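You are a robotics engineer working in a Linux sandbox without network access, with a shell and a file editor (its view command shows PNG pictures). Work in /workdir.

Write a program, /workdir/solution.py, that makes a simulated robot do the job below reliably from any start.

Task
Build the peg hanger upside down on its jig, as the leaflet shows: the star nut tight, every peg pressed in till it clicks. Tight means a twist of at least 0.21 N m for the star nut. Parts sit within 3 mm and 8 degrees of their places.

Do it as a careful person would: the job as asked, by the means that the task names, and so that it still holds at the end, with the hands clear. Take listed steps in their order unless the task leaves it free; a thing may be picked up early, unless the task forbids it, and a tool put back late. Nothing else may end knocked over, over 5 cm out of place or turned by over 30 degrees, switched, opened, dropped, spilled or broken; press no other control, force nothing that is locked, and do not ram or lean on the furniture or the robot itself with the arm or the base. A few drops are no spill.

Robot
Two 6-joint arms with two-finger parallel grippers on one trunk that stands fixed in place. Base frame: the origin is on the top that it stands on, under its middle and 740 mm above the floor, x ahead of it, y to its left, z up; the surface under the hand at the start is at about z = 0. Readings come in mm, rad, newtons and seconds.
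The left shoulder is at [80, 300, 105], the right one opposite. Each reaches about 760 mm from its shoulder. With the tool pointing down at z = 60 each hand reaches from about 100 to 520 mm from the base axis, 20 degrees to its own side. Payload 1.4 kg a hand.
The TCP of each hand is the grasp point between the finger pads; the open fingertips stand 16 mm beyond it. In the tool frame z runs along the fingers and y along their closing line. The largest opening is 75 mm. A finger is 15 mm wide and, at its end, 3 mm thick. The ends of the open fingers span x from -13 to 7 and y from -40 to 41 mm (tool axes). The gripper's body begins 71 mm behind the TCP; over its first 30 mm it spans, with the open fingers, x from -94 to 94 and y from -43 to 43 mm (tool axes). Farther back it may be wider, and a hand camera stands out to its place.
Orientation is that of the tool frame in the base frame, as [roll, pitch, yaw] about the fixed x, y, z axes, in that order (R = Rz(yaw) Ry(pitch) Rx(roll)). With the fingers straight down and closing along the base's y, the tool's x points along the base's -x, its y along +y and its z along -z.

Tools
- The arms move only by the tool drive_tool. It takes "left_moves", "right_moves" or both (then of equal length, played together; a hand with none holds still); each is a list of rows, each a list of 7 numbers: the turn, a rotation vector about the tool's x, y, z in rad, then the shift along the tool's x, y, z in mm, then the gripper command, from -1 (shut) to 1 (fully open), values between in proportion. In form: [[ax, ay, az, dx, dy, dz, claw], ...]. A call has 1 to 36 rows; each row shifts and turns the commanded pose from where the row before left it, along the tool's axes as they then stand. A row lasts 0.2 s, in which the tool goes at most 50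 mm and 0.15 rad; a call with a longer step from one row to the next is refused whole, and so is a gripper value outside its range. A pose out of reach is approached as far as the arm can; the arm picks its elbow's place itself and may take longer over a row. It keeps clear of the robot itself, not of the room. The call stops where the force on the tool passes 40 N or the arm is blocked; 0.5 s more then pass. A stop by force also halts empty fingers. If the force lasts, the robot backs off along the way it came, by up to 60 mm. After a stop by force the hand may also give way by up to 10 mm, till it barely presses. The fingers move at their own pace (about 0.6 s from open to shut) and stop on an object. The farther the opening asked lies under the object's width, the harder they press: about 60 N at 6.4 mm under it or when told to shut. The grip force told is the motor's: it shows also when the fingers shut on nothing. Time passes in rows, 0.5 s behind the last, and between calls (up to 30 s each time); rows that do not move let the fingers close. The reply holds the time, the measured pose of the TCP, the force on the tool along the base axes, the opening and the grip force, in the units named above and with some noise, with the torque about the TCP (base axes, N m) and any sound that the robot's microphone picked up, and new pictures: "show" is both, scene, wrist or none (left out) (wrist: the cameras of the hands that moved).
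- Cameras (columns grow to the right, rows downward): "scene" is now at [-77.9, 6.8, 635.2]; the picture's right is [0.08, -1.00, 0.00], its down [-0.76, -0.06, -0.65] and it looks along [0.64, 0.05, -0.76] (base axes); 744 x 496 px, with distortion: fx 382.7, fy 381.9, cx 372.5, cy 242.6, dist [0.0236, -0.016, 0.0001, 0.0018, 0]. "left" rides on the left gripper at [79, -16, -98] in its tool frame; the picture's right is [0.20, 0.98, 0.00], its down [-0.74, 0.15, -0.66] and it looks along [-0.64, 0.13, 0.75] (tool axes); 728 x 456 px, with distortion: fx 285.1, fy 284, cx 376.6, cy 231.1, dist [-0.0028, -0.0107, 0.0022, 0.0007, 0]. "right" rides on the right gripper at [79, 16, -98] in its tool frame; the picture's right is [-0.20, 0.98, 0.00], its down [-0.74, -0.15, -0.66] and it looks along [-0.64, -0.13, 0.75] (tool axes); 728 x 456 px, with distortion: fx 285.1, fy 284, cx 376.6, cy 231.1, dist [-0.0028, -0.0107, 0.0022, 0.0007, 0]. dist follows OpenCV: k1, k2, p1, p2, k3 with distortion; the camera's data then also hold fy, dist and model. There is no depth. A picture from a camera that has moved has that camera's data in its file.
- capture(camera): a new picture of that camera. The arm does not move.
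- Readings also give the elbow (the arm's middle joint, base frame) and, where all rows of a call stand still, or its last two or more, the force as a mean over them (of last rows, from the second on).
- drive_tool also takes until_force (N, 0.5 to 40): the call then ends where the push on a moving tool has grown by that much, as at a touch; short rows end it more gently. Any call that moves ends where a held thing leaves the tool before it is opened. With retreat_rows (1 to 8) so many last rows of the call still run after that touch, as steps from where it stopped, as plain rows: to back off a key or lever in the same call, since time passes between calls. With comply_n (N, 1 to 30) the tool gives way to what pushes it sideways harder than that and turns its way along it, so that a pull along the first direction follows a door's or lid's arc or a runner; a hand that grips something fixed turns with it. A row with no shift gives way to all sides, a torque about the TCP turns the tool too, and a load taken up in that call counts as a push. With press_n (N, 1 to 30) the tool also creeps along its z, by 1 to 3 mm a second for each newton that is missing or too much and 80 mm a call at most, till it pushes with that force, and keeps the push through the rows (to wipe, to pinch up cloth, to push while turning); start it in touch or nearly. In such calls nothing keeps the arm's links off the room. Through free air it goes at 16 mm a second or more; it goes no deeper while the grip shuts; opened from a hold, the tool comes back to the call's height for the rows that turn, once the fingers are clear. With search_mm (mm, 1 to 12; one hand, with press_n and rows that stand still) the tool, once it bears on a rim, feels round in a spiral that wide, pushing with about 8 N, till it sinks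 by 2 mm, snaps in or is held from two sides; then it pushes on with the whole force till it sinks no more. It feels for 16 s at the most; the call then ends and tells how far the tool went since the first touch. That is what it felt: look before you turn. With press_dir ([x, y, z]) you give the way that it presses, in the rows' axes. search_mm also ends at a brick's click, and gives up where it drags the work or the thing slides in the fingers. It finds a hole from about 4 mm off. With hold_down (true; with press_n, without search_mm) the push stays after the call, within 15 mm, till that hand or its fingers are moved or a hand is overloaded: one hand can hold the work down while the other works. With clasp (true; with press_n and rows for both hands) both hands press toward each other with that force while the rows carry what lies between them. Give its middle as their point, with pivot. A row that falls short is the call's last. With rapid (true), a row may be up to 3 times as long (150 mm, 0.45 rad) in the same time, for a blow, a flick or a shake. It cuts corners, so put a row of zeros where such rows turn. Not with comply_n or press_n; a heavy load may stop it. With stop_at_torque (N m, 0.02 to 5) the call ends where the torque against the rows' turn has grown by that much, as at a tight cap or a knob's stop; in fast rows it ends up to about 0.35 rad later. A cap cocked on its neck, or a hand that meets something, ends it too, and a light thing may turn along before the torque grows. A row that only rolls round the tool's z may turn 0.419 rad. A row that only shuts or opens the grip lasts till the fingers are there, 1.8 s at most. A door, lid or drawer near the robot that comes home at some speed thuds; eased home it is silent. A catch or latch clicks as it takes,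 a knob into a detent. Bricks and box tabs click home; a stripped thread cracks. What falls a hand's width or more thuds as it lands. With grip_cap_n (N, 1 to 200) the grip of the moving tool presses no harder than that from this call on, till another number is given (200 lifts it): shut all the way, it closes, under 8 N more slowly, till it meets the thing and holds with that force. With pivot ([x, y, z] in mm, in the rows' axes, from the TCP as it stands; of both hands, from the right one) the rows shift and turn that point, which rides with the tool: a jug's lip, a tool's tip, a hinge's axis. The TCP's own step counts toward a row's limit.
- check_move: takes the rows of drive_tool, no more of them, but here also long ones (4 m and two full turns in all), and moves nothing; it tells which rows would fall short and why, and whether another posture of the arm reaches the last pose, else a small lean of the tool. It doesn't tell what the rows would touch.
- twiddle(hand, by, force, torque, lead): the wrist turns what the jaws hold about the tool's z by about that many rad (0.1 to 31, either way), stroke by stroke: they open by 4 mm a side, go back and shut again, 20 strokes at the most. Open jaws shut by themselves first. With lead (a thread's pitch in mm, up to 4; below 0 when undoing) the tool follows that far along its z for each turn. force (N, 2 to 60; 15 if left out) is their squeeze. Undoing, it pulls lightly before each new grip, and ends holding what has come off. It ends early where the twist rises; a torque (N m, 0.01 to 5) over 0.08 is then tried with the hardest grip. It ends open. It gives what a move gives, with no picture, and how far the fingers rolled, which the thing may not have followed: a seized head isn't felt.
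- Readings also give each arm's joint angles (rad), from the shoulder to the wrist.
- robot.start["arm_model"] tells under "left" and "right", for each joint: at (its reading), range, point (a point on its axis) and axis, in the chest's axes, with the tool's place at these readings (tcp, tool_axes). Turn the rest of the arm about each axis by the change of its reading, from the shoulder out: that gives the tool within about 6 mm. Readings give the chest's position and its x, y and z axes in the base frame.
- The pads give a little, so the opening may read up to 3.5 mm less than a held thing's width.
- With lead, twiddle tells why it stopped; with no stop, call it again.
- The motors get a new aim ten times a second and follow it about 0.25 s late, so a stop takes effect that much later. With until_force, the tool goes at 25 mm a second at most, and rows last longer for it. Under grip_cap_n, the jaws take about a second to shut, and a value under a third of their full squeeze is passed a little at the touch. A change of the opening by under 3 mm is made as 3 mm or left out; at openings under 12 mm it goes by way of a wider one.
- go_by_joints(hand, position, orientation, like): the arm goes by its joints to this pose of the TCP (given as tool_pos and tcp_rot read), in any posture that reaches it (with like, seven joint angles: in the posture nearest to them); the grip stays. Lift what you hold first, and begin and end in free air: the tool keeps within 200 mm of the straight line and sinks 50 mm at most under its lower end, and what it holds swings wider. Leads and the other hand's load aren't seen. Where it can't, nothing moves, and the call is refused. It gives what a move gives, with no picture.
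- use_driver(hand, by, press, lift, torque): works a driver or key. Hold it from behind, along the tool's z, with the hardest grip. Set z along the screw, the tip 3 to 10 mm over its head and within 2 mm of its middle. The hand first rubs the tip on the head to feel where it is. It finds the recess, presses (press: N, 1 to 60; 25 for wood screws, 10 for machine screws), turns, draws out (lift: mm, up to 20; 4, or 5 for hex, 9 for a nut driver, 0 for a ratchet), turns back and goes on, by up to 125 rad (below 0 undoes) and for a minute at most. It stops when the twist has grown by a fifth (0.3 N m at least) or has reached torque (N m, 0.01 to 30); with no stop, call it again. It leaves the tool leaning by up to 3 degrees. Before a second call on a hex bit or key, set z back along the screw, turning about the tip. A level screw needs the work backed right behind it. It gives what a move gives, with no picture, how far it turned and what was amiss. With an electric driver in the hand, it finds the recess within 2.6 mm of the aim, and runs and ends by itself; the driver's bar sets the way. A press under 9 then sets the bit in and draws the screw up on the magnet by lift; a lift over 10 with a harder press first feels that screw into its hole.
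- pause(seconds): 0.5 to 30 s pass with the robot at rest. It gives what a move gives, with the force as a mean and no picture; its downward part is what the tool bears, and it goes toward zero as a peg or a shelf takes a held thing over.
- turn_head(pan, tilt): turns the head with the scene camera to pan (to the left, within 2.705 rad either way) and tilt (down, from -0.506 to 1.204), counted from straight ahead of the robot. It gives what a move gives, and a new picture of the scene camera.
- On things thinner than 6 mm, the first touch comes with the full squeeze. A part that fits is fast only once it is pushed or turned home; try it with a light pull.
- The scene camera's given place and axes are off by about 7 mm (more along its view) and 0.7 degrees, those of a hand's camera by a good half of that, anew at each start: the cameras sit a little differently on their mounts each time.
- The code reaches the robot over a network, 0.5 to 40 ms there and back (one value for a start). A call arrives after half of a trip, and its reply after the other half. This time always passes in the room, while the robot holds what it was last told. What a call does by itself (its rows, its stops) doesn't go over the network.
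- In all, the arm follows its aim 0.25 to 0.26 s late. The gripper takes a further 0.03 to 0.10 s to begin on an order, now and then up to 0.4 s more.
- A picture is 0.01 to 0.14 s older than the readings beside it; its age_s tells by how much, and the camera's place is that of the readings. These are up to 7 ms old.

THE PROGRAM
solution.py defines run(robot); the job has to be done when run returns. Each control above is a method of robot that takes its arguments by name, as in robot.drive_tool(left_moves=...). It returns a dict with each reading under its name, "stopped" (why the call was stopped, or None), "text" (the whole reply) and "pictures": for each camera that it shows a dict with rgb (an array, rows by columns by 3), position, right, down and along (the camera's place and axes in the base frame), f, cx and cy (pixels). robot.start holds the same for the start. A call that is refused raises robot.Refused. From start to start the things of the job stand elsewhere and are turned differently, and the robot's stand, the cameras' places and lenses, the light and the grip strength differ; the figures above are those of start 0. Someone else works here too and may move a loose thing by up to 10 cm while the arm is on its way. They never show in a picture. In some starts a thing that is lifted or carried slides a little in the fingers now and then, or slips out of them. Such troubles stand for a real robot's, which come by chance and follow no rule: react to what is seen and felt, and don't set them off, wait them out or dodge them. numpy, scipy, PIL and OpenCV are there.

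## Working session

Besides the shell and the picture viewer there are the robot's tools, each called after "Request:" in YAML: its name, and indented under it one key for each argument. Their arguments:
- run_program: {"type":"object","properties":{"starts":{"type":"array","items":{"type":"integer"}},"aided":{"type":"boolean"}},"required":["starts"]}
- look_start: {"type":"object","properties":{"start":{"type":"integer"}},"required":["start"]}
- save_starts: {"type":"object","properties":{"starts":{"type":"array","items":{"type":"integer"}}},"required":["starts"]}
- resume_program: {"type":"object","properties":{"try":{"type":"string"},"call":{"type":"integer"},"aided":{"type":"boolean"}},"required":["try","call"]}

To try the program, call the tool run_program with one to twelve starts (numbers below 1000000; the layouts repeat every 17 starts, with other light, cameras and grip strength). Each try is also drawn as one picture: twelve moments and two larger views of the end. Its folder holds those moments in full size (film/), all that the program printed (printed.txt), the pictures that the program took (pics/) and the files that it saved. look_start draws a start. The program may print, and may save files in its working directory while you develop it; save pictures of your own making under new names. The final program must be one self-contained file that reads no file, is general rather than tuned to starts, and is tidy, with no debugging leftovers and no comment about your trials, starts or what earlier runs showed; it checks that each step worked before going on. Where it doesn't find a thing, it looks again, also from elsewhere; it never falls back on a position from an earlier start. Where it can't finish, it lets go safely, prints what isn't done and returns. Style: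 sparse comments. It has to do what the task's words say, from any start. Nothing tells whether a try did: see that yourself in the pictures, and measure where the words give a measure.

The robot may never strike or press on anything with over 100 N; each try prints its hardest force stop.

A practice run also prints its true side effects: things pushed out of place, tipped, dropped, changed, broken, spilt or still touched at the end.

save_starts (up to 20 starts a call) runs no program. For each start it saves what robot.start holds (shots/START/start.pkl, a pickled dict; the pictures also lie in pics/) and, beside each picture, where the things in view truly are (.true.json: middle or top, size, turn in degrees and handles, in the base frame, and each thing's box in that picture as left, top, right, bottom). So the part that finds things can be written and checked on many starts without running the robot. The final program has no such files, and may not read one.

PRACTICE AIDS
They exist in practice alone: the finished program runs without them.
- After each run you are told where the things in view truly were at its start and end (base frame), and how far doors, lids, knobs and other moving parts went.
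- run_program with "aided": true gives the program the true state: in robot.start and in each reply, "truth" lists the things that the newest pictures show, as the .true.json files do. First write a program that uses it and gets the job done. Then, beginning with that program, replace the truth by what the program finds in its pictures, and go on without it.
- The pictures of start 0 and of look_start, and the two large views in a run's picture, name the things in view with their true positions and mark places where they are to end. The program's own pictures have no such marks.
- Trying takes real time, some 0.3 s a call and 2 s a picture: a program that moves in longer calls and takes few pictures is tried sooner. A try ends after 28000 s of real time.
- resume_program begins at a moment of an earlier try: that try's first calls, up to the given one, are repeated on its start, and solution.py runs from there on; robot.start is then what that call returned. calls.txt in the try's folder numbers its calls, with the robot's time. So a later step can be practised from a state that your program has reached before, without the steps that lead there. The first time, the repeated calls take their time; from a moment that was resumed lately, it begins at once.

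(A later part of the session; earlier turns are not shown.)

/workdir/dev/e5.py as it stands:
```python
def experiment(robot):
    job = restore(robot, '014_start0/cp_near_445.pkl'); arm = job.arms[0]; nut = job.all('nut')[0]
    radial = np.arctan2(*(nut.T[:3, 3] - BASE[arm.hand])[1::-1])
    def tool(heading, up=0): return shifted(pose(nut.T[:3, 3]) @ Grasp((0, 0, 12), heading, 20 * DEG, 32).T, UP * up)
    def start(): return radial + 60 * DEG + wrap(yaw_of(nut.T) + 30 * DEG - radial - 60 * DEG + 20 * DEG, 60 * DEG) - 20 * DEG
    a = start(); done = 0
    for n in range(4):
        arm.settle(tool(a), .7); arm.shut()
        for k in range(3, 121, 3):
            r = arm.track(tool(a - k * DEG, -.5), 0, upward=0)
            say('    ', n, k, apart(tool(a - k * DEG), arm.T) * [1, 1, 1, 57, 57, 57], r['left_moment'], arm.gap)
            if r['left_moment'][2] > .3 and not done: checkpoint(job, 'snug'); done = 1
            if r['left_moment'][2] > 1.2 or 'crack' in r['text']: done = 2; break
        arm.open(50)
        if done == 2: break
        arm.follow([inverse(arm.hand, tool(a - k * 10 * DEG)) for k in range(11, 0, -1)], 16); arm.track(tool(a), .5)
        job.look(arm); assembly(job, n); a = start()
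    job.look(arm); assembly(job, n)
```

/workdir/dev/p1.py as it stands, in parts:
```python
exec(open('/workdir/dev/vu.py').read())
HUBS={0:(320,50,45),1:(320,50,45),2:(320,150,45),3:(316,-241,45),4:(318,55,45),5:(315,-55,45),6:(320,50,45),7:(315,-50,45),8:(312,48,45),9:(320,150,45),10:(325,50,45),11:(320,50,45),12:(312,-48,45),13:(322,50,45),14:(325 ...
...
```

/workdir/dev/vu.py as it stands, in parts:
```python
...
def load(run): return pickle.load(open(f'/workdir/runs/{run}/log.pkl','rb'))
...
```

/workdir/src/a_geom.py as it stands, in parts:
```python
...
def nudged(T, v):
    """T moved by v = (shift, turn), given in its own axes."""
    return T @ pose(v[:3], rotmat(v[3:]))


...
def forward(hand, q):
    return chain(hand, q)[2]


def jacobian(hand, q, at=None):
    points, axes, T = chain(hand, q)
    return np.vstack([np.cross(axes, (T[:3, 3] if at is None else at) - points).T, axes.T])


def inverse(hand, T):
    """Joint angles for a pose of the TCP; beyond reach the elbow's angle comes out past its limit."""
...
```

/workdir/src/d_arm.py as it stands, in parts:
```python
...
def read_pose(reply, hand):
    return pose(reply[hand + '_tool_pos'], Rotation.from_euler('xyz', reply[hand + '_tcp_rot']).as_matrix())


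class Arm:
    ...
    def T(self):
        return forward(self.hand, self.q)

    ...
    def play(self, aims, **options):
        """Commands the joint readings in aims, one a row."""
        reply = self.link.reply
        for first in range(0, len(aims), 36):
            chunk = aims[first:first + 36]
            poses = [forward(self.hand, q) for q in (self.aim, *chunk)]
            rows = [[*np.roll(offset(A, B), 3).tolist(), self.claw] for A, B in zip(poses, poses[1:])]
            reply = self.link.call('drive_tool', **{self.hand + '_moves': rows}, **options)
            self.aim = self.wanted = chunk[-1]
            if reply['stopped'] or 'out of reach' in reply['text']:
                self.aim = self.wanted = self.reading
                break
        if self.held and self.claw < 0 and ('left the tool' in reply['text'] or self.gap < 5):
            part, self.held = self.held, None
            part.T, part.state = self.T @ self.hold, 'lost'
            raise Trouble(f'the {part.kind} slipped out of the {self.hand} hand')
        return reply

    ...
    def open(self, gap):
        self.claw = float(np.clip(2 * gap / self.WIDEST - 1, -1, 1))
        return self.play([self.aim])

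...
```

```bash
cd /workdir; egrep -v "track miss|look#|settle|shut" runs/015_start0/trace.txt | cut -c1-250
```

```text
[452]      0 3 [ 1.5  0.9  0.2  0.4  0.3 -0.0] [-0.04, -0.01, 0.09] 31.9
[453]      0 6 [1.4 0.9 0.2 0.3 0.2 0.1] [0.05, 0.0, 0.04] 31.9
[454]      0 9 [1.2 0.6 0.1 0.4 0.2 0.2] [-0.02, -0.03, 0.1] 31.9
[455]      0 12 [1.2 0.6 0.1 0.4 0.1 0.1] [-0.03, 0.0, 0.1] 31.9
[456]      0 15 [ 1.1  0.4 -0.1  0.4  0.2  0.1] [-0.06, -0.02, 0.12] 31.9
[457]      0 18 [ 1.2  0.6 -0.1  0.3  0.2 -0.0] [0.08, -0.08, 0.1] 31.9
[458]      0 21 [ 1.2  0.5  0.0  0.1  0.2 -0.1] [0.13, 0.0, 0.09] 31.9
[459]      0 24 [ 1.2  0.4 -0.0  0.3  0.4  0.2] [0.1, 0.04, 0.07] 31.9
[460]      0 27 [1.2 0.2 0.0 0.3 0.3 0.2] [0.04, 0.02, 0.04] 31.9
[461]      0 30 [1.0 0.3 0.0 0.2 0.2 0.3] [0.01, -0.02, 0.1] 31.9
[462]      0 33 [0.8 0.2 0.2 0.1 0.2 0.3] [0.12, 0.02, 0.14] 31.9
[463]      0 36 [ 0.7  0.1 -0.2  0.2  0.4  0.2] [0.11, 0.01, 0.07] 31.9
[464]      0 39 [ 0.7 -0.0 -0.2  0.2  0.4  0.1] [0.09, -0.02, 0.08] 31.9
[465]      0 42 [ 0.7 -0.2 -0.1  0.2  0.4 -0.2] [-0.04, -0.06, 0.13] 31.9
[466]      0 45 [ 0.5 -0.3 -0.2  0.3  0.3  0.2] [-0.1, -0.04, 0.11] 31.9
[467]      0 48 [ 0.3 -0.3  0.1  0.2  0.3  0.0] [-0.09, -0.04, 0.13] 31.9
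[468]      0 51 [ 0.3 -0.4 -0.2  0.2  0.4 -0.0] [-0.07, -0.06, 0.11] 31.9
[469]      0 54 [ 0.1 -0.4 -0.2  0.3  0.2  0.2] [-0.02, -0.05, 0.12] 31.9
[470]      0 57 [ 0.1 -0.5 -0.1  0.2  0.3  0.0] [0.03, -0.04, 0.13] 31.9
[471]      0 60 [-0.1 -0.5 -0.3  0.2  0.3  0.1] [0.0, -0.07, 0.07] 31.9
[472]      0 63 [-0.2 -0.6 -0.2  0.2  0.4 -0.1] [-0.09, -0.09, 0.07] 31.9
[473]      0 66 [-0.3 -0.6 -0.3  0.1  0.4 -0.2] [-0.03, -0.1, 0.11] 31.9
[474]      0 69 [-0.2 -0.5 -0.2  0.1  0.3  0.1] [-0.03, -0.14, 0.1] 31.9
[475]      0 72 [-0.4 -0.6 -0.3 -0.0  0.4 -0.1] [0.02, -0.19, 0.13] 31.9
[476]      0 75 [-0.5 -0.6 -0.4  0.1  0.3  0.0] [-0.04, -0.15, 0.05] 31.9
[477]      0 78 [-0.5 -0.7 -0.0 -0.1  0.4  0.1] [0.04, -0.2, 0.12] 31.9
[478]      0 81 [-0.7 -0.7 -0.3  0.2  0.3 -0.0] [-0.02, -0.13, 0.08] 31.9
[479]      0 84 [-0.7 -0.8 -0.2  0.1  0.5  0.1] [-0.03, -0.13, 0.1] 31.9
[480]      0 87 [-0.9 -0.8 -0.3  0.3  0.4  0.2] [-0.06, -0.11, 0.09] 31.9
[481]      0 90 [-0.9 -0.6 -0.4  0.2  0.3 -0.1] [-0.05, -0.14, 0.12] 31.9
[482]      0 93 [-1.1 -0.5 -0.4 -0.2  0.5 -0.1] [0.04, -0.12, 0.07] 31.9
[483]      0 96 [-0.9 -0.6 -0.2  0.0  0.5  0.2] [0.0, -0.09, 0.06] 31.9
[484]      0 99 [-1.3 -0.6 -0.2 -0.0  0.4  0.2] [0.0, -0.02, 0.09] 31.9
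[485]      0 102 [-1.2 -0.6  0.0 -0.1  0.5 -0.1] [0.05, -0.2, 0.11] 31.9
[486]      0 105 [-1.3 -0.6 -0.1 -0.0  0.5  0.2] [-0.02, -0.1, 0.14] 31.9
[487]      0 108 [-1.5 -0.6 -0.0 -0.0  0.5  0.2] [0.01, -0.12, 0.12] 31.9
[488]      0 111 [-1.7 -0.3 -0.4 -0.1  0.3  0.1] [0.05, -0.07, 0.04] 31.9
[489]      0 114 [-1.6 -0.4 -0.0 -0.0  0.6  0.0] [0.0, -0.09, 0.07] 31.9
[490]      0 117 [-1.7 -0.4 -0.3 -0.0  0.7  0.0] [0.0, -0.18, 0.07] 31.9
[491]      0 120 [-1.9  0.0 -0.3 -0.2  0.5  0.0] [0.05, 0.02, 0.07] 31.9
[495]    ASSEMBLY 0 hu[ 0.2 -0.2 -0.1]-3.6 ba[ 2.1 26.7 94.1]-1.6 ba[ -1.9 -26.8  93.8]-0.9 ba[27.2 -2.1 93.8]-3.5 di[  0.4  -0.3 107.7]-40.0 nu[  1.4  -1.2 125.1]-19.3 ba[-26.8   2.0  93.8]-0.7
[503]      1 3 [ 1.9  1.0  0.3  0.2  0.1 -0.1] [0.17, 0.13, 0.1] 31.8
[504]      1 6 [2.0 0.7 0.3 0.4 0.1 0.0] [-0.03, -0.02, 0.09] 31.8
[505]      1 9 [1.9 0.8 0.2 0.3 0.1 0.2] [0.1, 0.03, 0.17] 31.8
[506]      1 12 [1.9 0.3 0.2 0.4 0.2 0.1] [-0.03, 0.0, 0.07] 31.8
[507]      1 15 [ 1.8  0.3  0.1  0.2  0.1 -0.3] [0.16, 0.05, 0.04] 31.8
[508]      1 18 [1.8 0.3 0.4 0.2 0.2 0.0] [0.25, 0.03, 0.15] 31.8
[509]      1 21 [1.7 0.0 0.3 0.3 0.1 0.1] [0.13, -0.04, 0.15] 31.8
[510]      1 24 [ 1.6 -0.2  0.1  0.4  0.2  0.1] [0.01, 0.03, 0.07] 31.8
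[511]      1 27 [ 1.6 -0.2  0.1  0.3  0.2 -0.0] [-0.01, 0.02, 0.1] 31.8
[512]      1 30 [ 1.4 -0.5  0.1  0.3  0.2 -0.3] [0.01, -0.02, 0.11] 31.8
[513]      1 33 [ 1.2 -0.4 -0.2  0.4  0.1 -0.1] [0.0, 0.06, 0.1] 31.8
[514]      1 36 [ 1.1 -0.6 -0.2  0.4  0.2  0.0] [0.0, -0.02, 0.08] 31.8
[515]      1 39 [ 1.0 -0.6 -0.1  0.3  0.3  0.2] [0.04, -0.02, 0.14] 31.8
[516]      1 42 [ 0.9 -0.9 -0.2  0.5  0.1 -0.2] [-0.02, -0.05, 0.09] 31.8
[517]      1 45 [ 0.9 -1.0 -0.2  0.4  0.2 -0.3] [0.01, -0.12, 0.13] 31.8
[518]      1 48 [ 0.8 -1.0 -0.2  0.3  0.2 -0.3] [-0.05, -0.12, 0.09] 31.8
[519]      1 51 [ 0.7 -1.0 -0.2  0.3  0.3 -0.1] [-0.05, -0.13, 0.11] 31.8
[520]      1 54 [ 0.6 -1.1  0.0  0.3  0.2 -0.0] [-0.03, -0.04, 0.13] 31.8
[521]      1 57 [ 0.5 -1.0 -0.3  0.3  0.1  0.1] [0.03, -0.01, 0.13] 31.8
[522]      1 60 [ 0.4 -1.1 -0.1  0.3  0.3  0.1] [-0.04, -0.1, 0.07] 31.8
[523]      1 63 [ 0.2 -1.1 -0.3  0.3  0.1 -0.0] [-0.03, -0.08, 0.13] 31.8
[524]      1 66 [ 0.1 -1.3 -0.1  0.3  0.3  0.1] [-0.06, -0.06, 0.06] 31.8
[525]      1 69 [ 0.1 -1.2 -0.1  0.3  0.3  0.1] [0.01, -0.1, 0.09] 31.8
[526]      1 72 [ 0.1 -1.1 -0.2  0.1  0.3 -0.0] [-0.07, -0.14, 0.14] 31.8
[527]      1 75 [-0.1 -1.4 -0.1  0.2  0.3  0.2] [-0.01, -0.1, 0.07] 31.8
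[528]      1 78 [-0.2 -1.8 -0.0  0.2  0.4 -0.2] [0.0, -0.16, 0.07] 31.8
[529]      1 81 [-0.5 -1.8 -0.2  0.3  0.3  0.1] [-0.02, -0.13, 0.09] 31.8
[530]      1 84 [-0.5 -1.6 -0.1  0.1  0.4 -0.2] [-0.04, -0.22, 0.12] 31.8
[531]      1 87 [-0.7 -1.7 -0.2  0.2  0.4  0.1] [-0.01, -0.14, 0.12] 31.8
[532]      1 90 [-0.9 -1.8 -0.1  0.3  0.3 -0.0] [-0.12, -0.18, 0.11] 31.8
[533]      1 93 [-1.1 -1.6 -0.0  0.0  0.5 -0.1] [0.01, -0.16, 0.07] 31.8
[534]      1 96 [-1.4 -1.5  0.0  0.0  0.3 -0.1] [0.04, -0.13, 0.12] 31.8
[535]      1 99 [-1.1 -1.3  0.2  0.1  0.6  0.0] [-0.15, -0.34, 0.1] 31.8
[536]      1 102 [-1.3 -1.0  0.1 -0.1  0.4  0.0] [0.02, -0.12, 0.12] 31.8
[537]      1 105 [-1.7 -1.1 -0.0  0.0  0.4 -0.0] [0.06, -0.11, 0.11] 31.8
[538]      1 108 [-1.4 -1.1  0.4  0.1  0.5  0.1] [-0.07, -0.32, 0.21] 31.8
[539]      1 111 [-1.7 -1.0  0.1  0.1  0.4  0.1] [-0.07, -0.3, 0.01] 31.8
[540]      1 114 [-1.6 -1.0  0.7  0.1  0.5  0.3] [-0.16, -0.37, 0.19] 31.8
[541]      1 117 [-1.8 -0.8  0.5  0.0  0.5  0.5] [0.03, -0.26, 0.16] 31.8
[542]      1 120 [-1.7 -0.8  0.8  0.1  0.6  0.4] [-0.13, -0.53, 0.25] 31.8
[546]    ASSEMBLY 1 hu[ 0.1 -0.3 -0.1]-3.4 ba[ 1.9 26.6 94.1]-0.8 ba[ -2.1 -26.9  93.8]-0.5 ba[27.1 -2.2 93.8]-3.0 di[  0.2  -0.8 107.7]-40.0 nu[  1.3  -1.4 124.7]-18.7 ba[-27.1   1.6  93.9]-0.6
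[554]      2 3 [ 2.5  0.8  0.8  0.0 -0.2  1.2] [-0.34, -0.19, 0.22] 32.2
[555]      2 6 [ 2.3  0.4  0.9  0.1 -0.0  1.3] [-0.3, -0.1, 0.19] 32.2
[556]      2 9 [ 2.0  0.0  1.0 -0.0  0.1  1.2] [-0.01, 0.13, 0.32] 32.2
[556] CHECKPOINT snug
[557]      2 12 [2.3 0.3 0.8 0.0 0.1 1.7] [0.02, 0.08, 0.29] 32.2
[558]      2 15 [ 1.8 -0.3  0.8  0.1  0.2  1.5] [-0.04, 0.1, 0.4] 32.2
[559]      2 18 [2.3 0.1 0.8 0.0 0.3 1.5] [-0.08, 0.06, 0.42] 32.2
[560]      2 21 [ 2.3 -0.0  0.8  0.1  0.4  1.8] [0.04, 0.03, 0.49] 32.2
[561]      2 24 [ 1.9 -0.6  0.7  0.1  0.4  2.1] [-0.24, 0.04, 0.42] 32.2
[562]      2 27 [ 1.9 -0.3  0.6 -0.2  0.1  2.1] [0.25, 0.19, 0.47] 32.2
[563]      2 30 [ 1.1 -1.3  0.8 -0.0  0.2  2.4] [0.15, 0.06, 0.58] 32.2
[564]      2 33 [ 1.5 -1.0  0.7 -0.0  0.2  2.8] [0.04, -0.04, 0.49] 32.2
[565]      2 36 [ 1.5 -1.0  0.7 -0.0  0.3  2.9] [-0.02, -0.01, 0.51] 32.2
[566]      2 39 [ 1.3 -1.3  0.7  0.1  0.3  3.1] [0.06, -0.03, 0.6] 32.2
[567]      2 42 [ 1.4 -1.2  0.5  0.1  0.4  3.2] [0.11, -0.04, 0.66] 32.2
[568]      2 45 [ 1.2 -1.3  0.5  0.0  0.4  3.6] [0.07, -0.08, 0.66] 32.2
[569]      2 48 [ 1.1 -1.4  0.5  0.1  0.4  3.7] [0.06, -0.1, 0.7] 32.2
[570]      2 51 [ 1.0 -1.5  0.4 -0.1  0.5  4.1] [0.12, -0.12, 0.76] 32.2
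[571]      2 54 [ 0.8 -1.6  0.5 -0.0  0.4  4.4] [0.07, -0.14, 0.75] 32.2
[572]      2 57 [ 0.4 -1.4  0.5  0.1  0.5  3.8] [0.11, -0.24, 0.78] 32.2
[573]      2 60 [-0.3 -1.1  0.6  0.3  0.6  2.8] [0.1, -0.13, 0.55] 32.2
[574]      2 63 [-0.7 -0.3  0.5  0.4  0.5  3.0] [0.15, -0.21, 0.62] 31.9
[575]      2 66 [-1.0 -0.2  0.5  0.6  0.6  3.9] [-0.02, -0.18, 0.72] 31.9
[576]      2 69 [-1.4 -0.2  0.6  0.6  0.7  3.9] [-0.13, -0.68, 0.68] 31.8
[577]      2 72 [-1.3  1.0  0.7  0.5  0.8  4.1] [0.11, -0.24, 0.81] 31.9
[578]      2 75 [-1.4  1.1  0.7  0.4  0.8  4.5] [0.16, -0.31, 0.88] 31.9
[579]      2 78 [-1.3  1.0  0.7  0.5  0.9  4.7] [0.05, -0.44, 1.05] 31.9
[580]      2 81 [-1.4  1.3  0.8  0.8  1.0  4.7] [0.0, -0.15, 0.85] 31.9
[581]      2 84 [-1.3  1.3  1.0  0.7  1.3  5.2] [-0.15, -0.6, 0.87] 32.1
[582]      2 87 [-1.1  1.7  1.1  0.7  1.2  5.5] [0.2, -0.34, 1.03] 32.1
[583]      2 90 [-1.1  1.6  1.0  0.8  1.3  5.5] [0.06, -0.48, 1.1] 32.1
[584]      2 93 [-1.6  1.2  1.2  0.8  1.3  5.5] [0.1, -0.36, 1.13] 32.1
[585]      2 96 [-1.5  1.4  0.9  0.8  1.2  5.9] [-0.01, -0.41, 1.16] 32.1
[586]      2 99 [-1.4  1.5  0.9  0.7  1.3  6.2] [0.09, -0.43, 1.2] 32.1
[587]      2 102 [-1.5  1.0  0.7  0.7  1.6  5.7] [0.08, -0.46, 1.15] 32.2
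[588]      2 105 [-1.5  1.1  0.8  0.9  1.6  6.3] [0.06, -0.51, 1.33] 32.2
[590]    ASSEMBLY 2 hu[ 0.2 -0.3 -0.0]-0.0 ba[ 1.9 26.6 94.1]-0.8 ba[ -2.1 -26.9  93.8]-0.5 ba[27.1 -2.2 93.8]-3.0 di[  0.4  -0.8 107.6]-40.0 nu[ -0.2  -1.5 124.8]-19.9 ba[-27.1   1.6  93.9]-0.6
[590] real 864
```

```bash
cd /workdir; cat > /tmp/k1.py <<'EOF'
exec(open('/workdir/dev/vu.py').read())
import re
def series(run,hand,aim0):
    C=pickle.load(open(f'runs/{run}/calls.pkl','rb')); T=forward(hand,aim0); out=[]
    for tool,kw,r in C:
        for row in kw.get(hand+'_moves',[]): T=nudged(T,np.r_[row[3:6],row[:3]])
        if tool!='drive_tool' or hand+'_moves' not in kw: continue
        if r['stopped']: break
        q=inverse(hand,read_pose(r,hand)); J=jacobian(hand,q); J[:3]/=1000
        tau=J.T@np.r_[r[hand+'_force'],r[hand+'_moment']]
        out.append(np.r_[inverse(hand,T)-q,tau,q])
    return np.array(out)
cp=pickle.load(open('runs/014_start0/cp_near_445.pkl','rb')); A=series('015_start0','left',cp['arms'][0]['aim'])
cp=pickle.load(open('runs/010_start0/cp_nut_208.pkl','rb')); B=series('014_start0','left',cp['arms'][0]['aim']); D=series('011_start0','right',cp['arms'][1]['aim'])
import matplotlib; matplotlib.use('Agg'); import matplotlib.pyplot as plt
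f,ax=plt.subplots(2,3,figsize=(15,9))
for j in range(6):
    for X in (A,B,D): ax.flat[j].plot(X[:,j]*1000,-X[:,6+j],'.')
    ax.flat[j].grid(); ax.flat[j].set_title(f'J{j+1}')
plt.savefig('/tmp/o.png')
EOF
python /tmp/k1.py
```

```text
Traceback (most recent call last):
  File "/tmp/k1.py", line 15, in <module>
    import matplotlib; matplotlib.use('Agg'); import matplotlib.pyplot as plt
    ^^^^^^^^^^^^^^^^^
ModuleNotFoundError: No module named 'matplotlib'
```

View /tmp/o.png

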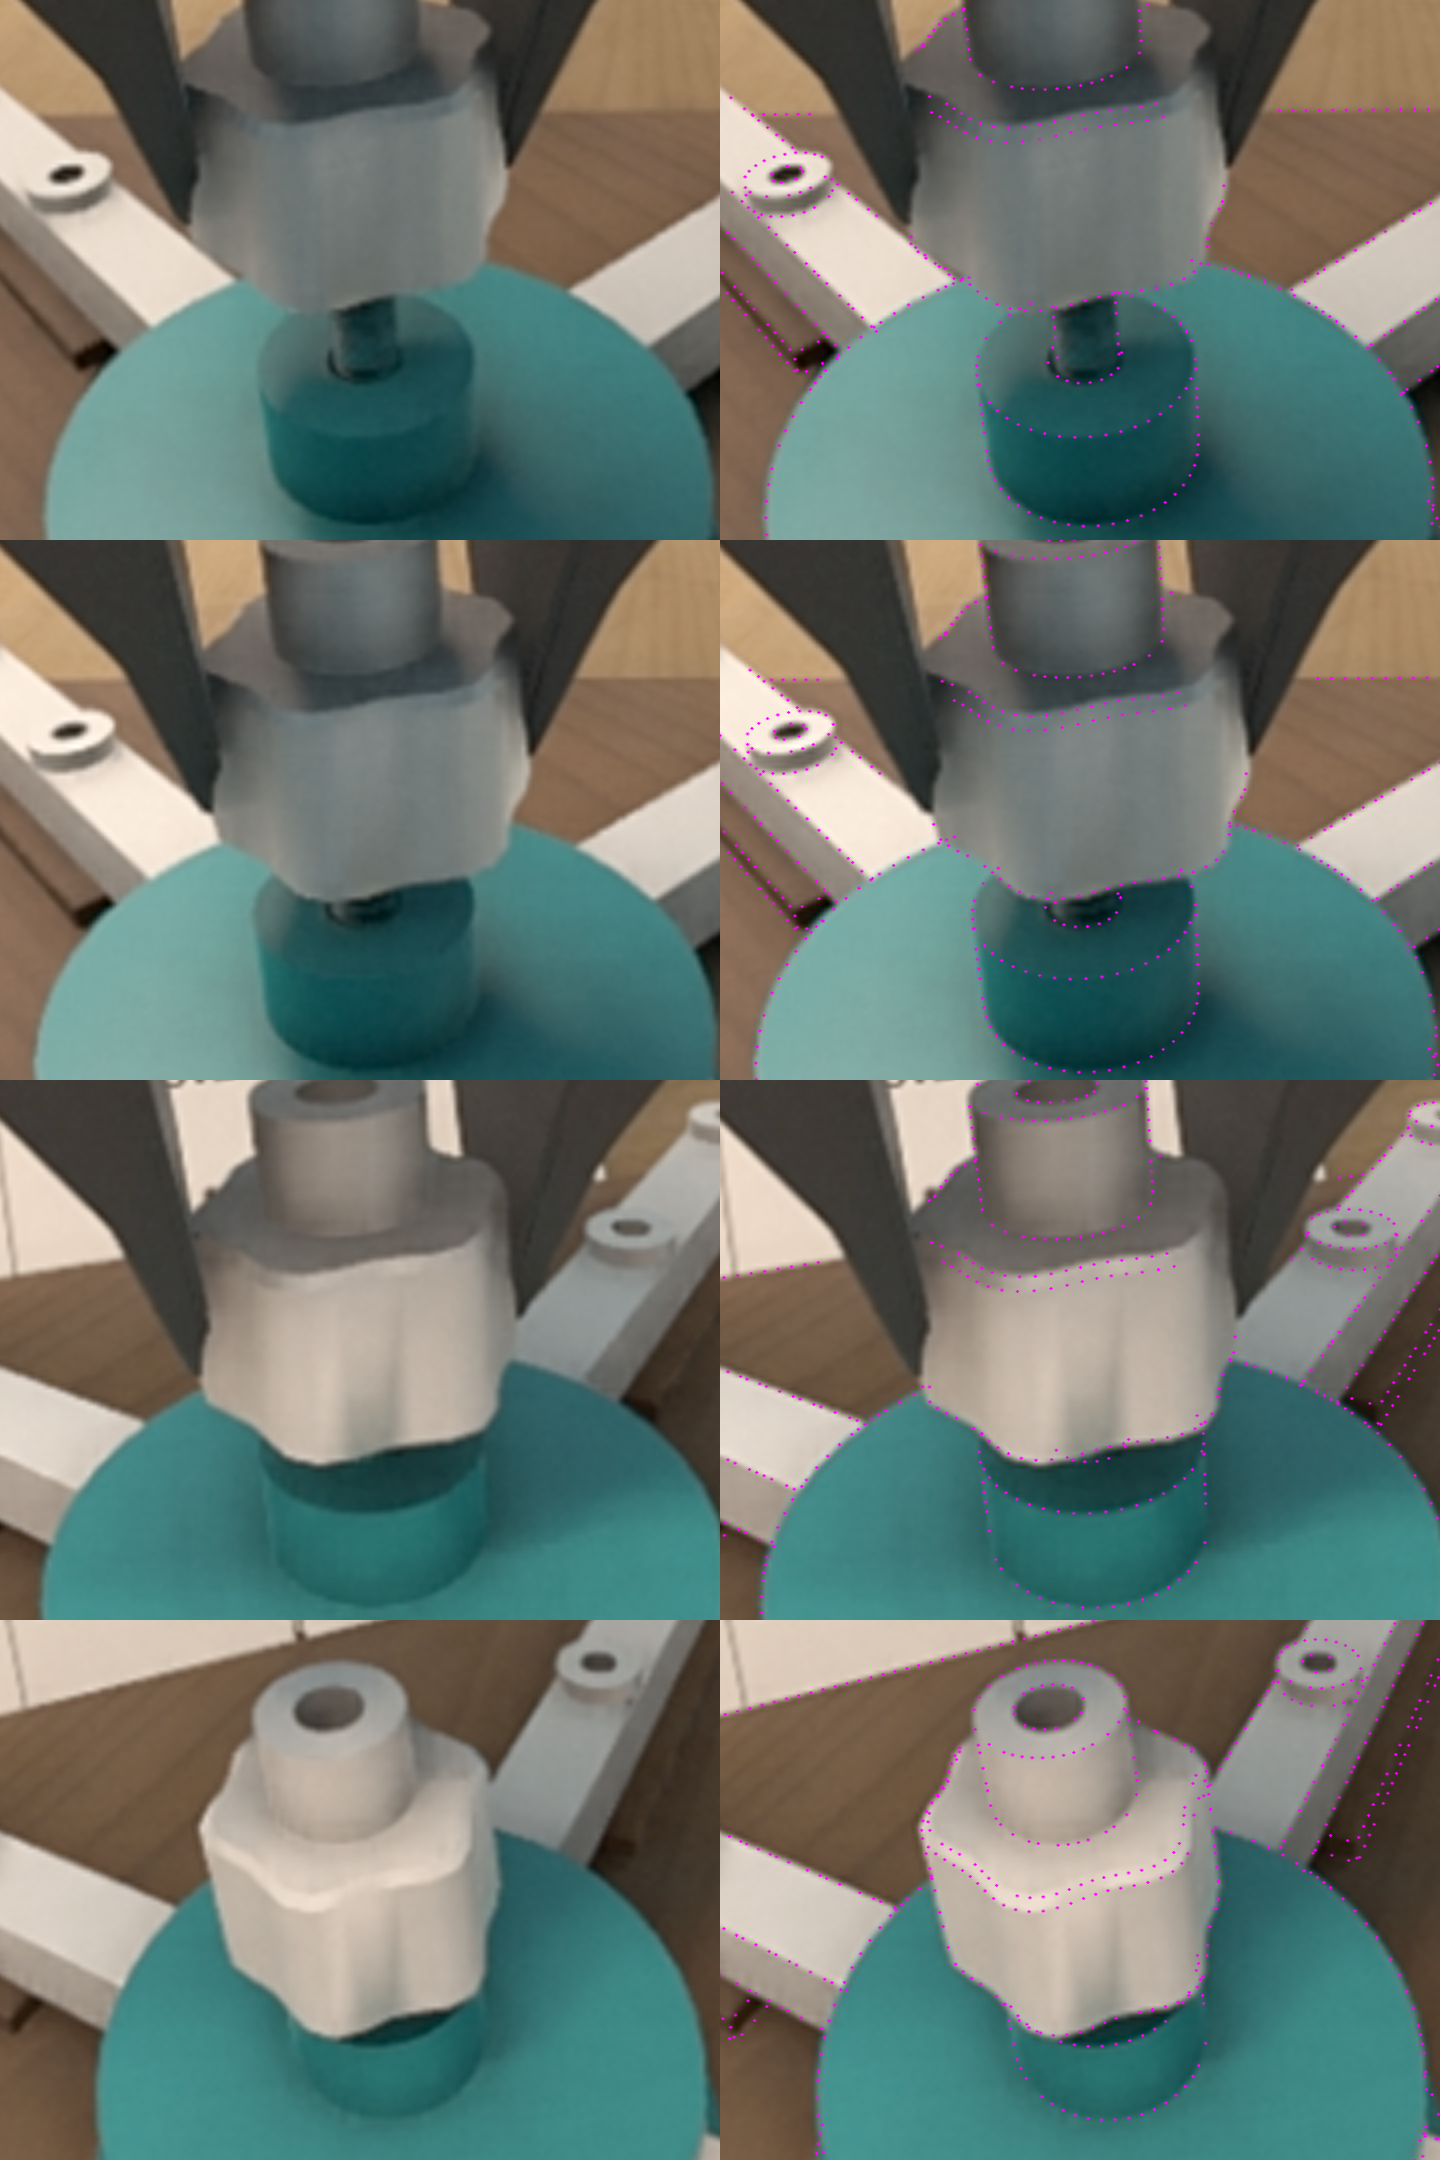

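```bash
cd /workdir && cat build.sh && wc -l src/*.py dev/*.py && cat src/a_geom.py src/b_shapes.py
```

```text
#!/bin/bash
# build.sh [experiment.py]
cd /workdir
if [ -n "$1" ]; then cat src/*.py dev/trace.py "$1" > solution.py; else cat src/*.py > solution.py; fi
python -c "compile(open('/workdir/solution.py').read(),'s','exec')"
   166 src/a_geom.py
   216 src/b_shapes.py
   310 src/c_vision.py
   273 src/d_arm.py
   159 src/e_plan.py
   292 src/f_eyes.py
   156 src/g_job.py
    45 dev/base0.py
    45 dev/bundle.py
    13 dev/crop.py
    16 dev/e1.py
    21 dev/e2.py
    15 dev/e3.py
    29 dev/e4.py
    18 dev/e5.py
    62 dev/kin.py
    34 dev/kin0.py
    67 dev/models.py
    15 dev/mont.py
    33 dev/p1.py
    84 dev/trace.py
    18 dev/util.py
    43 dev/vu.py
  2130 total
"""Builds the peg hanger on its jig. Lengths are in mm, angles in rad, poses are 4 x 4 matrices."""
import copy
import functools
import itertools
import re

import cv2
import numpy as np
from scipy.optimize import linear_sum_assignment
from scipy.spatial import ConvexHull
from scipy.spatial.transform import Rotation

DEG = np.pi / 180
UP = np.array([0., 0, 1])
HANDS = ('left', 'right')


# ---------------------------------------------------------------- geometry

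def rx(a):
    c, s = np.cos(a), np.sin(a)
    return np.array([[1, 0, 0], [0, c, -s], [0, s, c]])


def ry(a):
    c, s = np.cos(a), np.sin(a)
    return np.array([[c, 0, s], [0, 1, 0], [-s, 0, c]])


def rz(a):
    c, s = np.cos(a), np.sin(a)
    return np.array([[c, -s, 0], [s, c, 0], [0, 0, 1]])


def pose(p=(0, 0, 0), R=None):
    T = np.eye(4)
    T[:3, 3] = p
    if R is not None:
        T[:3, :3] = R
    return T


def inv(T):
    return pose(-T[:3, :3].T @ T[:3, 3], T[:3, :3].T)


def apply(T, X):
    return np.asarray(X, float) @ T[:3, :3].T + T[:3, 3]


def shifted(T, d):
    return pose(T[:3, 3] + d, T[:3, :3])


def rotvec(R):
    return Rotation.from_matrix(R).as_rotvec()


def rotmat(v):
    return cv2.Rodrigues(np.asarray(v, float))[0]


def nudged(T, v):
    """T moved by v = (shift, turn), given in its own axes."""
    return T @ pose(v[:3], rotmat(v[3:]))


def offset(A, B):
    """The v for which nudged(A, v) is B."""
    D = inv(A) @ B
    return np.r_[D[:3, 3], rotvec(D[:3, :3])]


def apart(A, B):
    """The shift and the turn from A to B, in the room's axes."""
    return np.r_[B[:3, 3] - A[:3, 3], rotvec(B[:3, :3] @ A[:3, :3].T)]


def blend(A, B, s):
    return nudged(A, s * offset(A, B))


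def wrap(a, period=2 * np.pi):
    return (a + period / 2) % period - period / 2


def yaw_of(T):
    return np.arctan2(T[1, 0] - T[0, 1], T[0, 0] + T[1, 1])


def tilt_of(T):
    return np.arccos(np.clip(T[2, 2], -1, 1))


def upright(x, y, z=0., yaw=0.):
    return pose((x, y, z), rz(yaw))


def unit(v):
    v = np.asarray(v, float)
    return v / np.maximum(np.linalg.norm(v, axis=-1, keepdims=True), 1e-12)


def norm(v):
    return np.linalg.norm(v, axis=-1)


# ---------------------------------------------------------------- arm kinematics

BASE = {'left': np.array([60., 300, 0]), 'right': np.array([60., -300, 0])}
SIDE = {'left': 1., 'right': -1.}
FLIP = np.diag([-1., 1, -1])
Q_LOW = np.array([-2.55, -1.535, -1.08, -3.106, -1.535, -2.059])
Q_HIGH = np.array([2.55, 2.059, 1.483, -0.035, 1.535, 2.059])
UPPER, FORE, FORE_ANGLE = 264., np.hypot(245, 60), np.arctan2(245, 60)


def chain(hand, q):
    """A point and the axis of each joint, and the pose of the TCP."""
    R = rz(q[0])
    points, axes = [BASE[hand]], [UP]
    p = BASE[hand] + R @ [20, 0, 105]
    for i, link in ((1, [0, 0, UPPER]), (2, [245, 0, 60]), (3, [0, 0, -74])):
        points.append(p)
        axes.append(R[:, 1])
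        R = R @ ry(q[i])
        p = p + R @ link
    points += [p, p]
    axes.append(R[:, 0])
    R = R @ rx(q[4])
    axes.append(R[:, 2])
    R = R @ rz(q[5])
    return np.array(points), np.array(axes), pose(p + R @ [-44, 0, -166.3], R @ FLIP)


def forward(hand, q):
    return chain(hand, q)[2]


def jacobian(hand, q, at=None):
    points, axes, T = chain(hand, q)
    return np.vstack([np.cross(axes, (T[:3, 3] if at is None else at) - points).T, axes.T])


def inverse(hand, T):
    """Joint angles for a pose of the TCP; beyond reach the elbow's angle comes out past its limit."""
    w = apply(T, [-44, 0, -166.3]) - BASE[hand]
    q1 = np.arctan2(w[1], w[0])
    M = rz(-q1) @ T[:3, :3] @ FLIP
    pitch = np.arctan2(M[0, 2], M[2, 2])
    x = np.hypot(w[0], w[1]) - 20 + 74 * np.sin(pitch)
    z = w[2] - 105 + 74 * np.cos(pitch)
    c = (x * x + z * z - UPPER ** 2 - FORE ** 2) / (2 * UPPER * FORE)
    bend = np.arccos(np.clip(c, -1, 1)) - max(c - 1, 0)
    q2 = np.arctan2(x, z) - np.arctan2(FORE * np.sin(bend), UPPER + FORE * np.cos(bend))
    q3 = bend - FORE_ANGLE
    return np.array([q1, q2, q3, pitch - q2 - q3, np.arcsin(np.clip(-M[1, 2], -1, 1)), np.arctan2(M[1, 0], M[1, 1])])


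def joint_room(q):
    return min(np.min(q - Q_LOW), np.min(Q_HIGH - q))


def pointing(heading, lean):
    """Tool axes with the fingers leaning from straight down toward the heading, closing level."""
    return rz(heading) @ ry(-lean) @ FLIP


# ---------------------------------------------------------------- shapes of the parts

def ring(r, count, centre=(0, 0)):
    a = np.arange(count) * 2 * np.pi / count
    return np.c_[r * np.cos(a), r * np.sin(a)] + centre


def rounded(x0, x1, y0, y1, r, count=4):
    a = np.linspace(0, np.pi / 2, count + 1)
    corners = ((x1 - r, y1 - r), (x0 + r, y1 - r), (x0 + r, y0 + r), (x1 - r, y0 + r))
    return np.vstack([np.c_[np.cos(a + k * np.pi / 2), np.sin(a + k * np.pi / 2)] * r + c for k, c in enumerate(corners)])


def oblong(x0, x1, y0, y1):
    return np.array([[x1, y1], [x0, y1], [x0, y0], [x1, y0]], float)


def at_level(outline, z):
    return np.c_[outline, np.full(len(outline), z)]


class Shape:
    """Points along the edges of a part, and the convex solids that hide what lies behind them."""
    PLANES = 18

    def __init__(self, colour, spacing=1.5):
        self.colour, self.step = colour, spacing
        self.rows, self.hulls, self.blocks = [], [], []

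    def edge(self, a, b, n1, n2, T, weight=1., inner=0):
        length = norm(b - a)
        count = max(1, round(length / self.step + 0.013))
        if weight > 0:
            smooth = np.dot(n1, n2) > 0.85
            rest = np.r_[T[:3, :3] @ (b - a) / length, T[:3, :3] @ n1, T[:3, :3] @ n2, smooth, length / count, weight, inner]
            s = (np.arange(count)[:, None] + 0.5) / count
            self.rows.append(np.c_[apply(T, a + s * (b - a)), np.tile(rest, (count, 1))])

    def solid(self, corners, T=np.eye(4)):
        self.hulls.append(apply(T, corners))

    def loft(self, loops, T=np.eye(4), foot=1., top=1., weight=1.):
        """Edges of a closed skin over anticlockwise loops of points, from the lowest up."""
        loops = np.array(loops)
        ahead = np.roll(loops, -1, 1)
        sides = unit(np.cross(ahead[1:] - loops[:-1], loops[1:] - ahead[:-1]))
        faces = np.concatenate([np.broadcast_to(-UP, sides[:1].shape), sides, np.broadcast_to(UP, sides[:1].shape)])
        for k, i in itertools.product(range(len(loops)), range(loops.shape[1])):
            part = foot if k == 0 else top if k == len(loops) - 1 else 1
            self.edge(loops[k, i], ahead[k, i], faces[k, i], faces[k + 1, i], T, weight * part)
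            if k:
                self.edge(loops[k - 1, i], loops[k, i], sides[k - 1, i - 1], sides[k - 1, i], T, weight)

    def prism(self, outline, z0, z1, T=np.eye(4), solid=None, **weights):
        self.loft([at_level(outline, z0), at_level(outline, z1)], T, **weights)
        solid = outline if solid is None else solid
        if len(solid):
            self.solid(np.vstack([at_level(solid, z0), at_level(solid, z1)]), T)

    def lathe(self, profile, centre=(0, 0), T=np.eye(4), **weights):
        """A round body from (radius, z) pairs."""
        wide = max(r for r, _ in profile)
        count = 24 if wide < 14 else 96
        self.loft([at_level(ring(r * (1 + 3.3 / count ** 2), count, centre), z) for r, z in profile], T, **weights)
        (r0, z0), (r1, z1) = profile[0], profile[-1]
        z1 -= (wide - r1) / 2
        self.solid(np.vstack([at_level(ring(wide, 16, centre), z) for z in (z0 + (wide - r0) / 2, z1)]), T)

    def hole(self, r, z, centre=(0, 0), T=np.eye(4), weight=1.):
        rim = at_level(ring(r * 1.008, 20, centre), z)
        for a, b in zip(rim, np.roll(rim, -1, 0)):
            self.edge(a, b, UP, unit(np.r_[centre, z] - (a + b) / 2), T, weight, inner=1)

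    def block(self, x0, x1, half, z0, z1, corner=0., T=np.eye(4)):
        """A box with rounded upright edges that the arms have to keep clear of."""
        self.blocks.append((T @ pose(((x0 + x1) / 2, 0, (z0 + z1) / 2)), ((x1 - x0) / 2, half, (z1 - z0) / 2, corner)))

    def post(self, r, z0, z1, x=0., T=np.eye(4)):
        self.block(x - r, x + r, r, z0, z1, r, T)

    def done(self, balls=()):
        self.balls = np.array(balls, float).reshape(-1, 4)
        self.corners = np.vstack(self.hulls)
        self.middle = (self.corners.min(0) + self.corners.max(0)) / 2
        rows = np.vstack(self.rows)
        self.points, self.tangents, self.normal1, self.normal2 = (rows[:, k:k + 3] for k in (0, 3, 6, 9))
        self.smooth, self.spacing, self.weight, self.inner = rows[:, 12] > 0, rows[:, 13], rows[:, 14], rows[:, 15]
        self.rank = np.arange(len(rows)) * 0.618034 % 1
        planes = []
        for corners in self.hulls:
            eq = np.unique(ConvexHull(corners).equations.round(6), axis=0)
            planes.append(np.resize(eq, (self.PLANES, 4)) + [0, 0, 0, 0.2])
        centres = np.array([(c.min(0) + c.max(0)) / 2 for c in self.hulls])
        self.solids = np.array(planes), centres, np.array([norm(c - m).max() for c, m in zip(self.hulls, centres)])
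        return self


JIG_Z, PLATE_Z, STUD_Z, PIN_AT, PIN_HEIGHT = 88.2, 93., 139.3, 27., 12.1
BAR_TOP, SOCKET_TOP, SOCKET_AT = 13.4, 17.6, {'yellow': 63.1, 'red': 123.2}
DISC_TOP, NUT_TOP, STEM = 17.8, 33., 10.
PEG_HEIGHT = {'yellow': 65.2, 'red': 48.8, 'green': 57.1}
STAND_TOP, STAND_PITCH = 15., 52.
QUARTERS = [upright(0, 0, 0, k * np.pi / 2) for k in range(4)]


def hub_shape():
    s = Shape('teal')
    s.lathe([(43.75, PLATE_Z - 4.6), (43.75, PLATE_Z)], foot=.3)
    s.lathe([(3.7, PLATE_Z), (3.7, STUD_Z - 1.2), (2.7, STUD_Z)], foot=.3)
    s.post(44, JIG_Z, PLATE_Z)
    s.post(4, PLATE_Z, STUD_Z)
    for T in QUARTERS:
        top = PLATE_Z + PIN_HEIGHT
        s.lathe([(2.8, PLATE_Z), (2.8, top - 1), (2, top)], (PIN_AT, 0), T, foot=.5)
        for y0, y1 in ((9.35, 12), (-12, -9.35)):
            s.prism(oblong(31.85, 41.05, y0, y1), PLATE_Z, PLATE_Z + 8.3, T, foot=.5)
        s.post(3, PLATE_Z, top, PIN_AT, T)
        s.block(32, 41, 12, PLATE_Z, PLATE_Z + 8.3, T=T)
    return s.done()


def jig_shape():
    s, askew = Shape('wood', 3), upright(0, 0, 0, np.pi / 4)
    outline = np.vstack([apply(askew @ T, [[130.4, -102.3, 0], [130.4, 102.3, 0]])[:, :2] for T in QUARTERS])
    s.prism(outline, JIG_Z - 14, JIG_Z, foot=.3, weight=.5)
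    s.block(-131, 131, 131, 0, JIG_Z, 40, askew)
    for T in QUARTERS:
        s.prism(oblong(65.25, 159.9, -13.65, 13.65), JIG_Z, PLATE_Z - .15, T, foot=.3, weight=.5)
        s.block(65, 160, 14, JIG_Z, PLATE_Z, T=T)
    return s.done()


def bar_shape():
    s = Shape('white')
    s.prism(rounded(-11.15, 135, -8, 8, 4.4, 3), 0, BAR_TOP, foot=.5)
    s.hole(3.5, BAR_TOP, weight=2)
    for x in SOCKET_AT.values():
        s.lathe([(7.85, BAR_TOP), (7.85, SOCKET_TOP)], (x, 0), foot=.3)
        s.hole(2.95, SOCKET_TOP, (x, 0), weight=2)
    s.block(-11, 135, 8, 0, SOCKET_TOP, 4)
    return s.done([(x, 0, 8, 10) for x in np.linspace(-3, 127, 12)])


def disc_shape():
    s = Shape('teal')
    s.lathe([(40, 0), (40, 4.6)], foot=.5)
    s.lathe([(13, 4.6), (13, DISC_TOP)], foot=.5)
    s.hole(4.45, DISC_TOP, weight=2)
    s.post(40, 0, 5)
    s.post(13, 5, DISC_TOP)
    return s.done([(x, y, 3, 6) for x, y in np.vstack([ring(35, 18), ring(22, 10)])] + [(0, 0, 9, 12)])


def nut_shape():
    s = Shape('white', 1.2)
    star = 17 + np.cos(np.arange(72) * np.pi / 6)[:, None]
    s.loft([at_level(ring(1, 72) * (star - cut), z) for cut, z in ((0, 0), (0, 19.3), (1, 20.3))], foot=.5)
    s.solid(np.vstack([at_level(ring(17.4, 6), z) for z in (0, 20)]))
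    s.lathe([(9.05, 20.3), (9.05, NUT_TOP)], foot=.3)
    s.hole(4.2, NUT_TOP, weight=2)
    s.post(18, 0, 20.3)
    s.post(9, 20.3, NUT_TOP)
    return s.done([(x, y, 9, 11) for x, y in ring(9, 6)] + [(0, 0, 25, 10)])


def peg_shape(colour):
    """The origin is under the flange; x stands square on the two flat faces."""
    s, height = Shape(colour, 1.2), PEG_HEIGHT[colour]
    side = [(y, 4.1 + k * (height - 4.1)) for y, k in ((8.85, 0), (7.55, .48), (6.3, .69), (2.4, 1))]
    other = [(-y, z) for y, z in side[::-1]]
    crotch = 4.1 + .49 * (height - 4.1)
    outline = side + [(0, height - 2.7)] + other + [(-5.4, 4.1), (-1.7, crotch), (1.7, crotch), (5.4, 4.1)]
    solid = side[:3] + [(2.4, height - 2.7), (-2.4, height - 2.7)] + other[1:]
    s.prism(np.array(outline), -6.55, 6.55, pose(R=np.roll(np.eye(3), 1, 0)), np.array(solid))
    s.lathe([(7.3, 0), (7.3, 5)], foot=.5)
    s.lathe([(2.2, -STEM), (3, .8 - STEM), (3, 0)], top=0)
    s.block(-7, 7, 9, 0, .7 * height)
    s.block(-7, 7, 5, .7 * height, height)
    return s.done([(0, 0, z, 9) for z in np.linspace(7, height - 7, 5)] + [(0, 0, 3 - STEM, 3)])


def stand_shape():
    s = Shape('wood', 3)
    s.prism(rounded(-78, 78, -78, 78, 4.8, 3), 0, STAND_TOP, foot=.3, weight=.5)
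    s.block(-78, 78, 78, 0, STAND_TOP)
    return s.done()


SHEET = pose(R=ry(25 * DEG))


def leaflet_shape():
    """The origin is the middle of the sheet's foot; it leans back along x."""
    s = Shape('white', 4)
    s.prism(oblong(0, 3, -210, 210), 0, 297, SHEET, weight=.5)
    s.block(-5, 40, 215, 0, 302, T=SHEET)
    s.block(60, 200, 215, 0, 100)
    return s.done()


def finger_shape(side):
    s = Shape('dark', 2)
    levels = ((-38, -54.1, 4.85, 2.4, 18.3), (-12.9, -31.2, 5, 1.1, 7.7), (13.5, -7, 5.1, -.3, 2.9))
    loops = [at_level(oblong(x0, x1, *sorted((side * y0, side * y1))), z) for z, x0, x1, y0, y1 in levels]
    s.loft(loops, foot=0)
    root = [(x, side * y, z) for x in (-90, 6) for y in (3, 27) for z in (-60, -80)]
    for corners in (np.vstack(loops[1:]), np.vstack(loops[:2]), np.vstack([loops[0], root])):
        s.solid(corners)
    return s.done()


SHAPES = dict(hub=hub_shape(), jig=jig_shape(), bar=bar_shape(), disc=disc_shape(), nut=nut_shape(),
              stand=stand_shape(), leaflet=leaflet_shape(), **{c: peg_shape(c) for c in PEG_HEIGHT})
FINGERS = {side: finger_shape(side) for side in (1, -1)}
```

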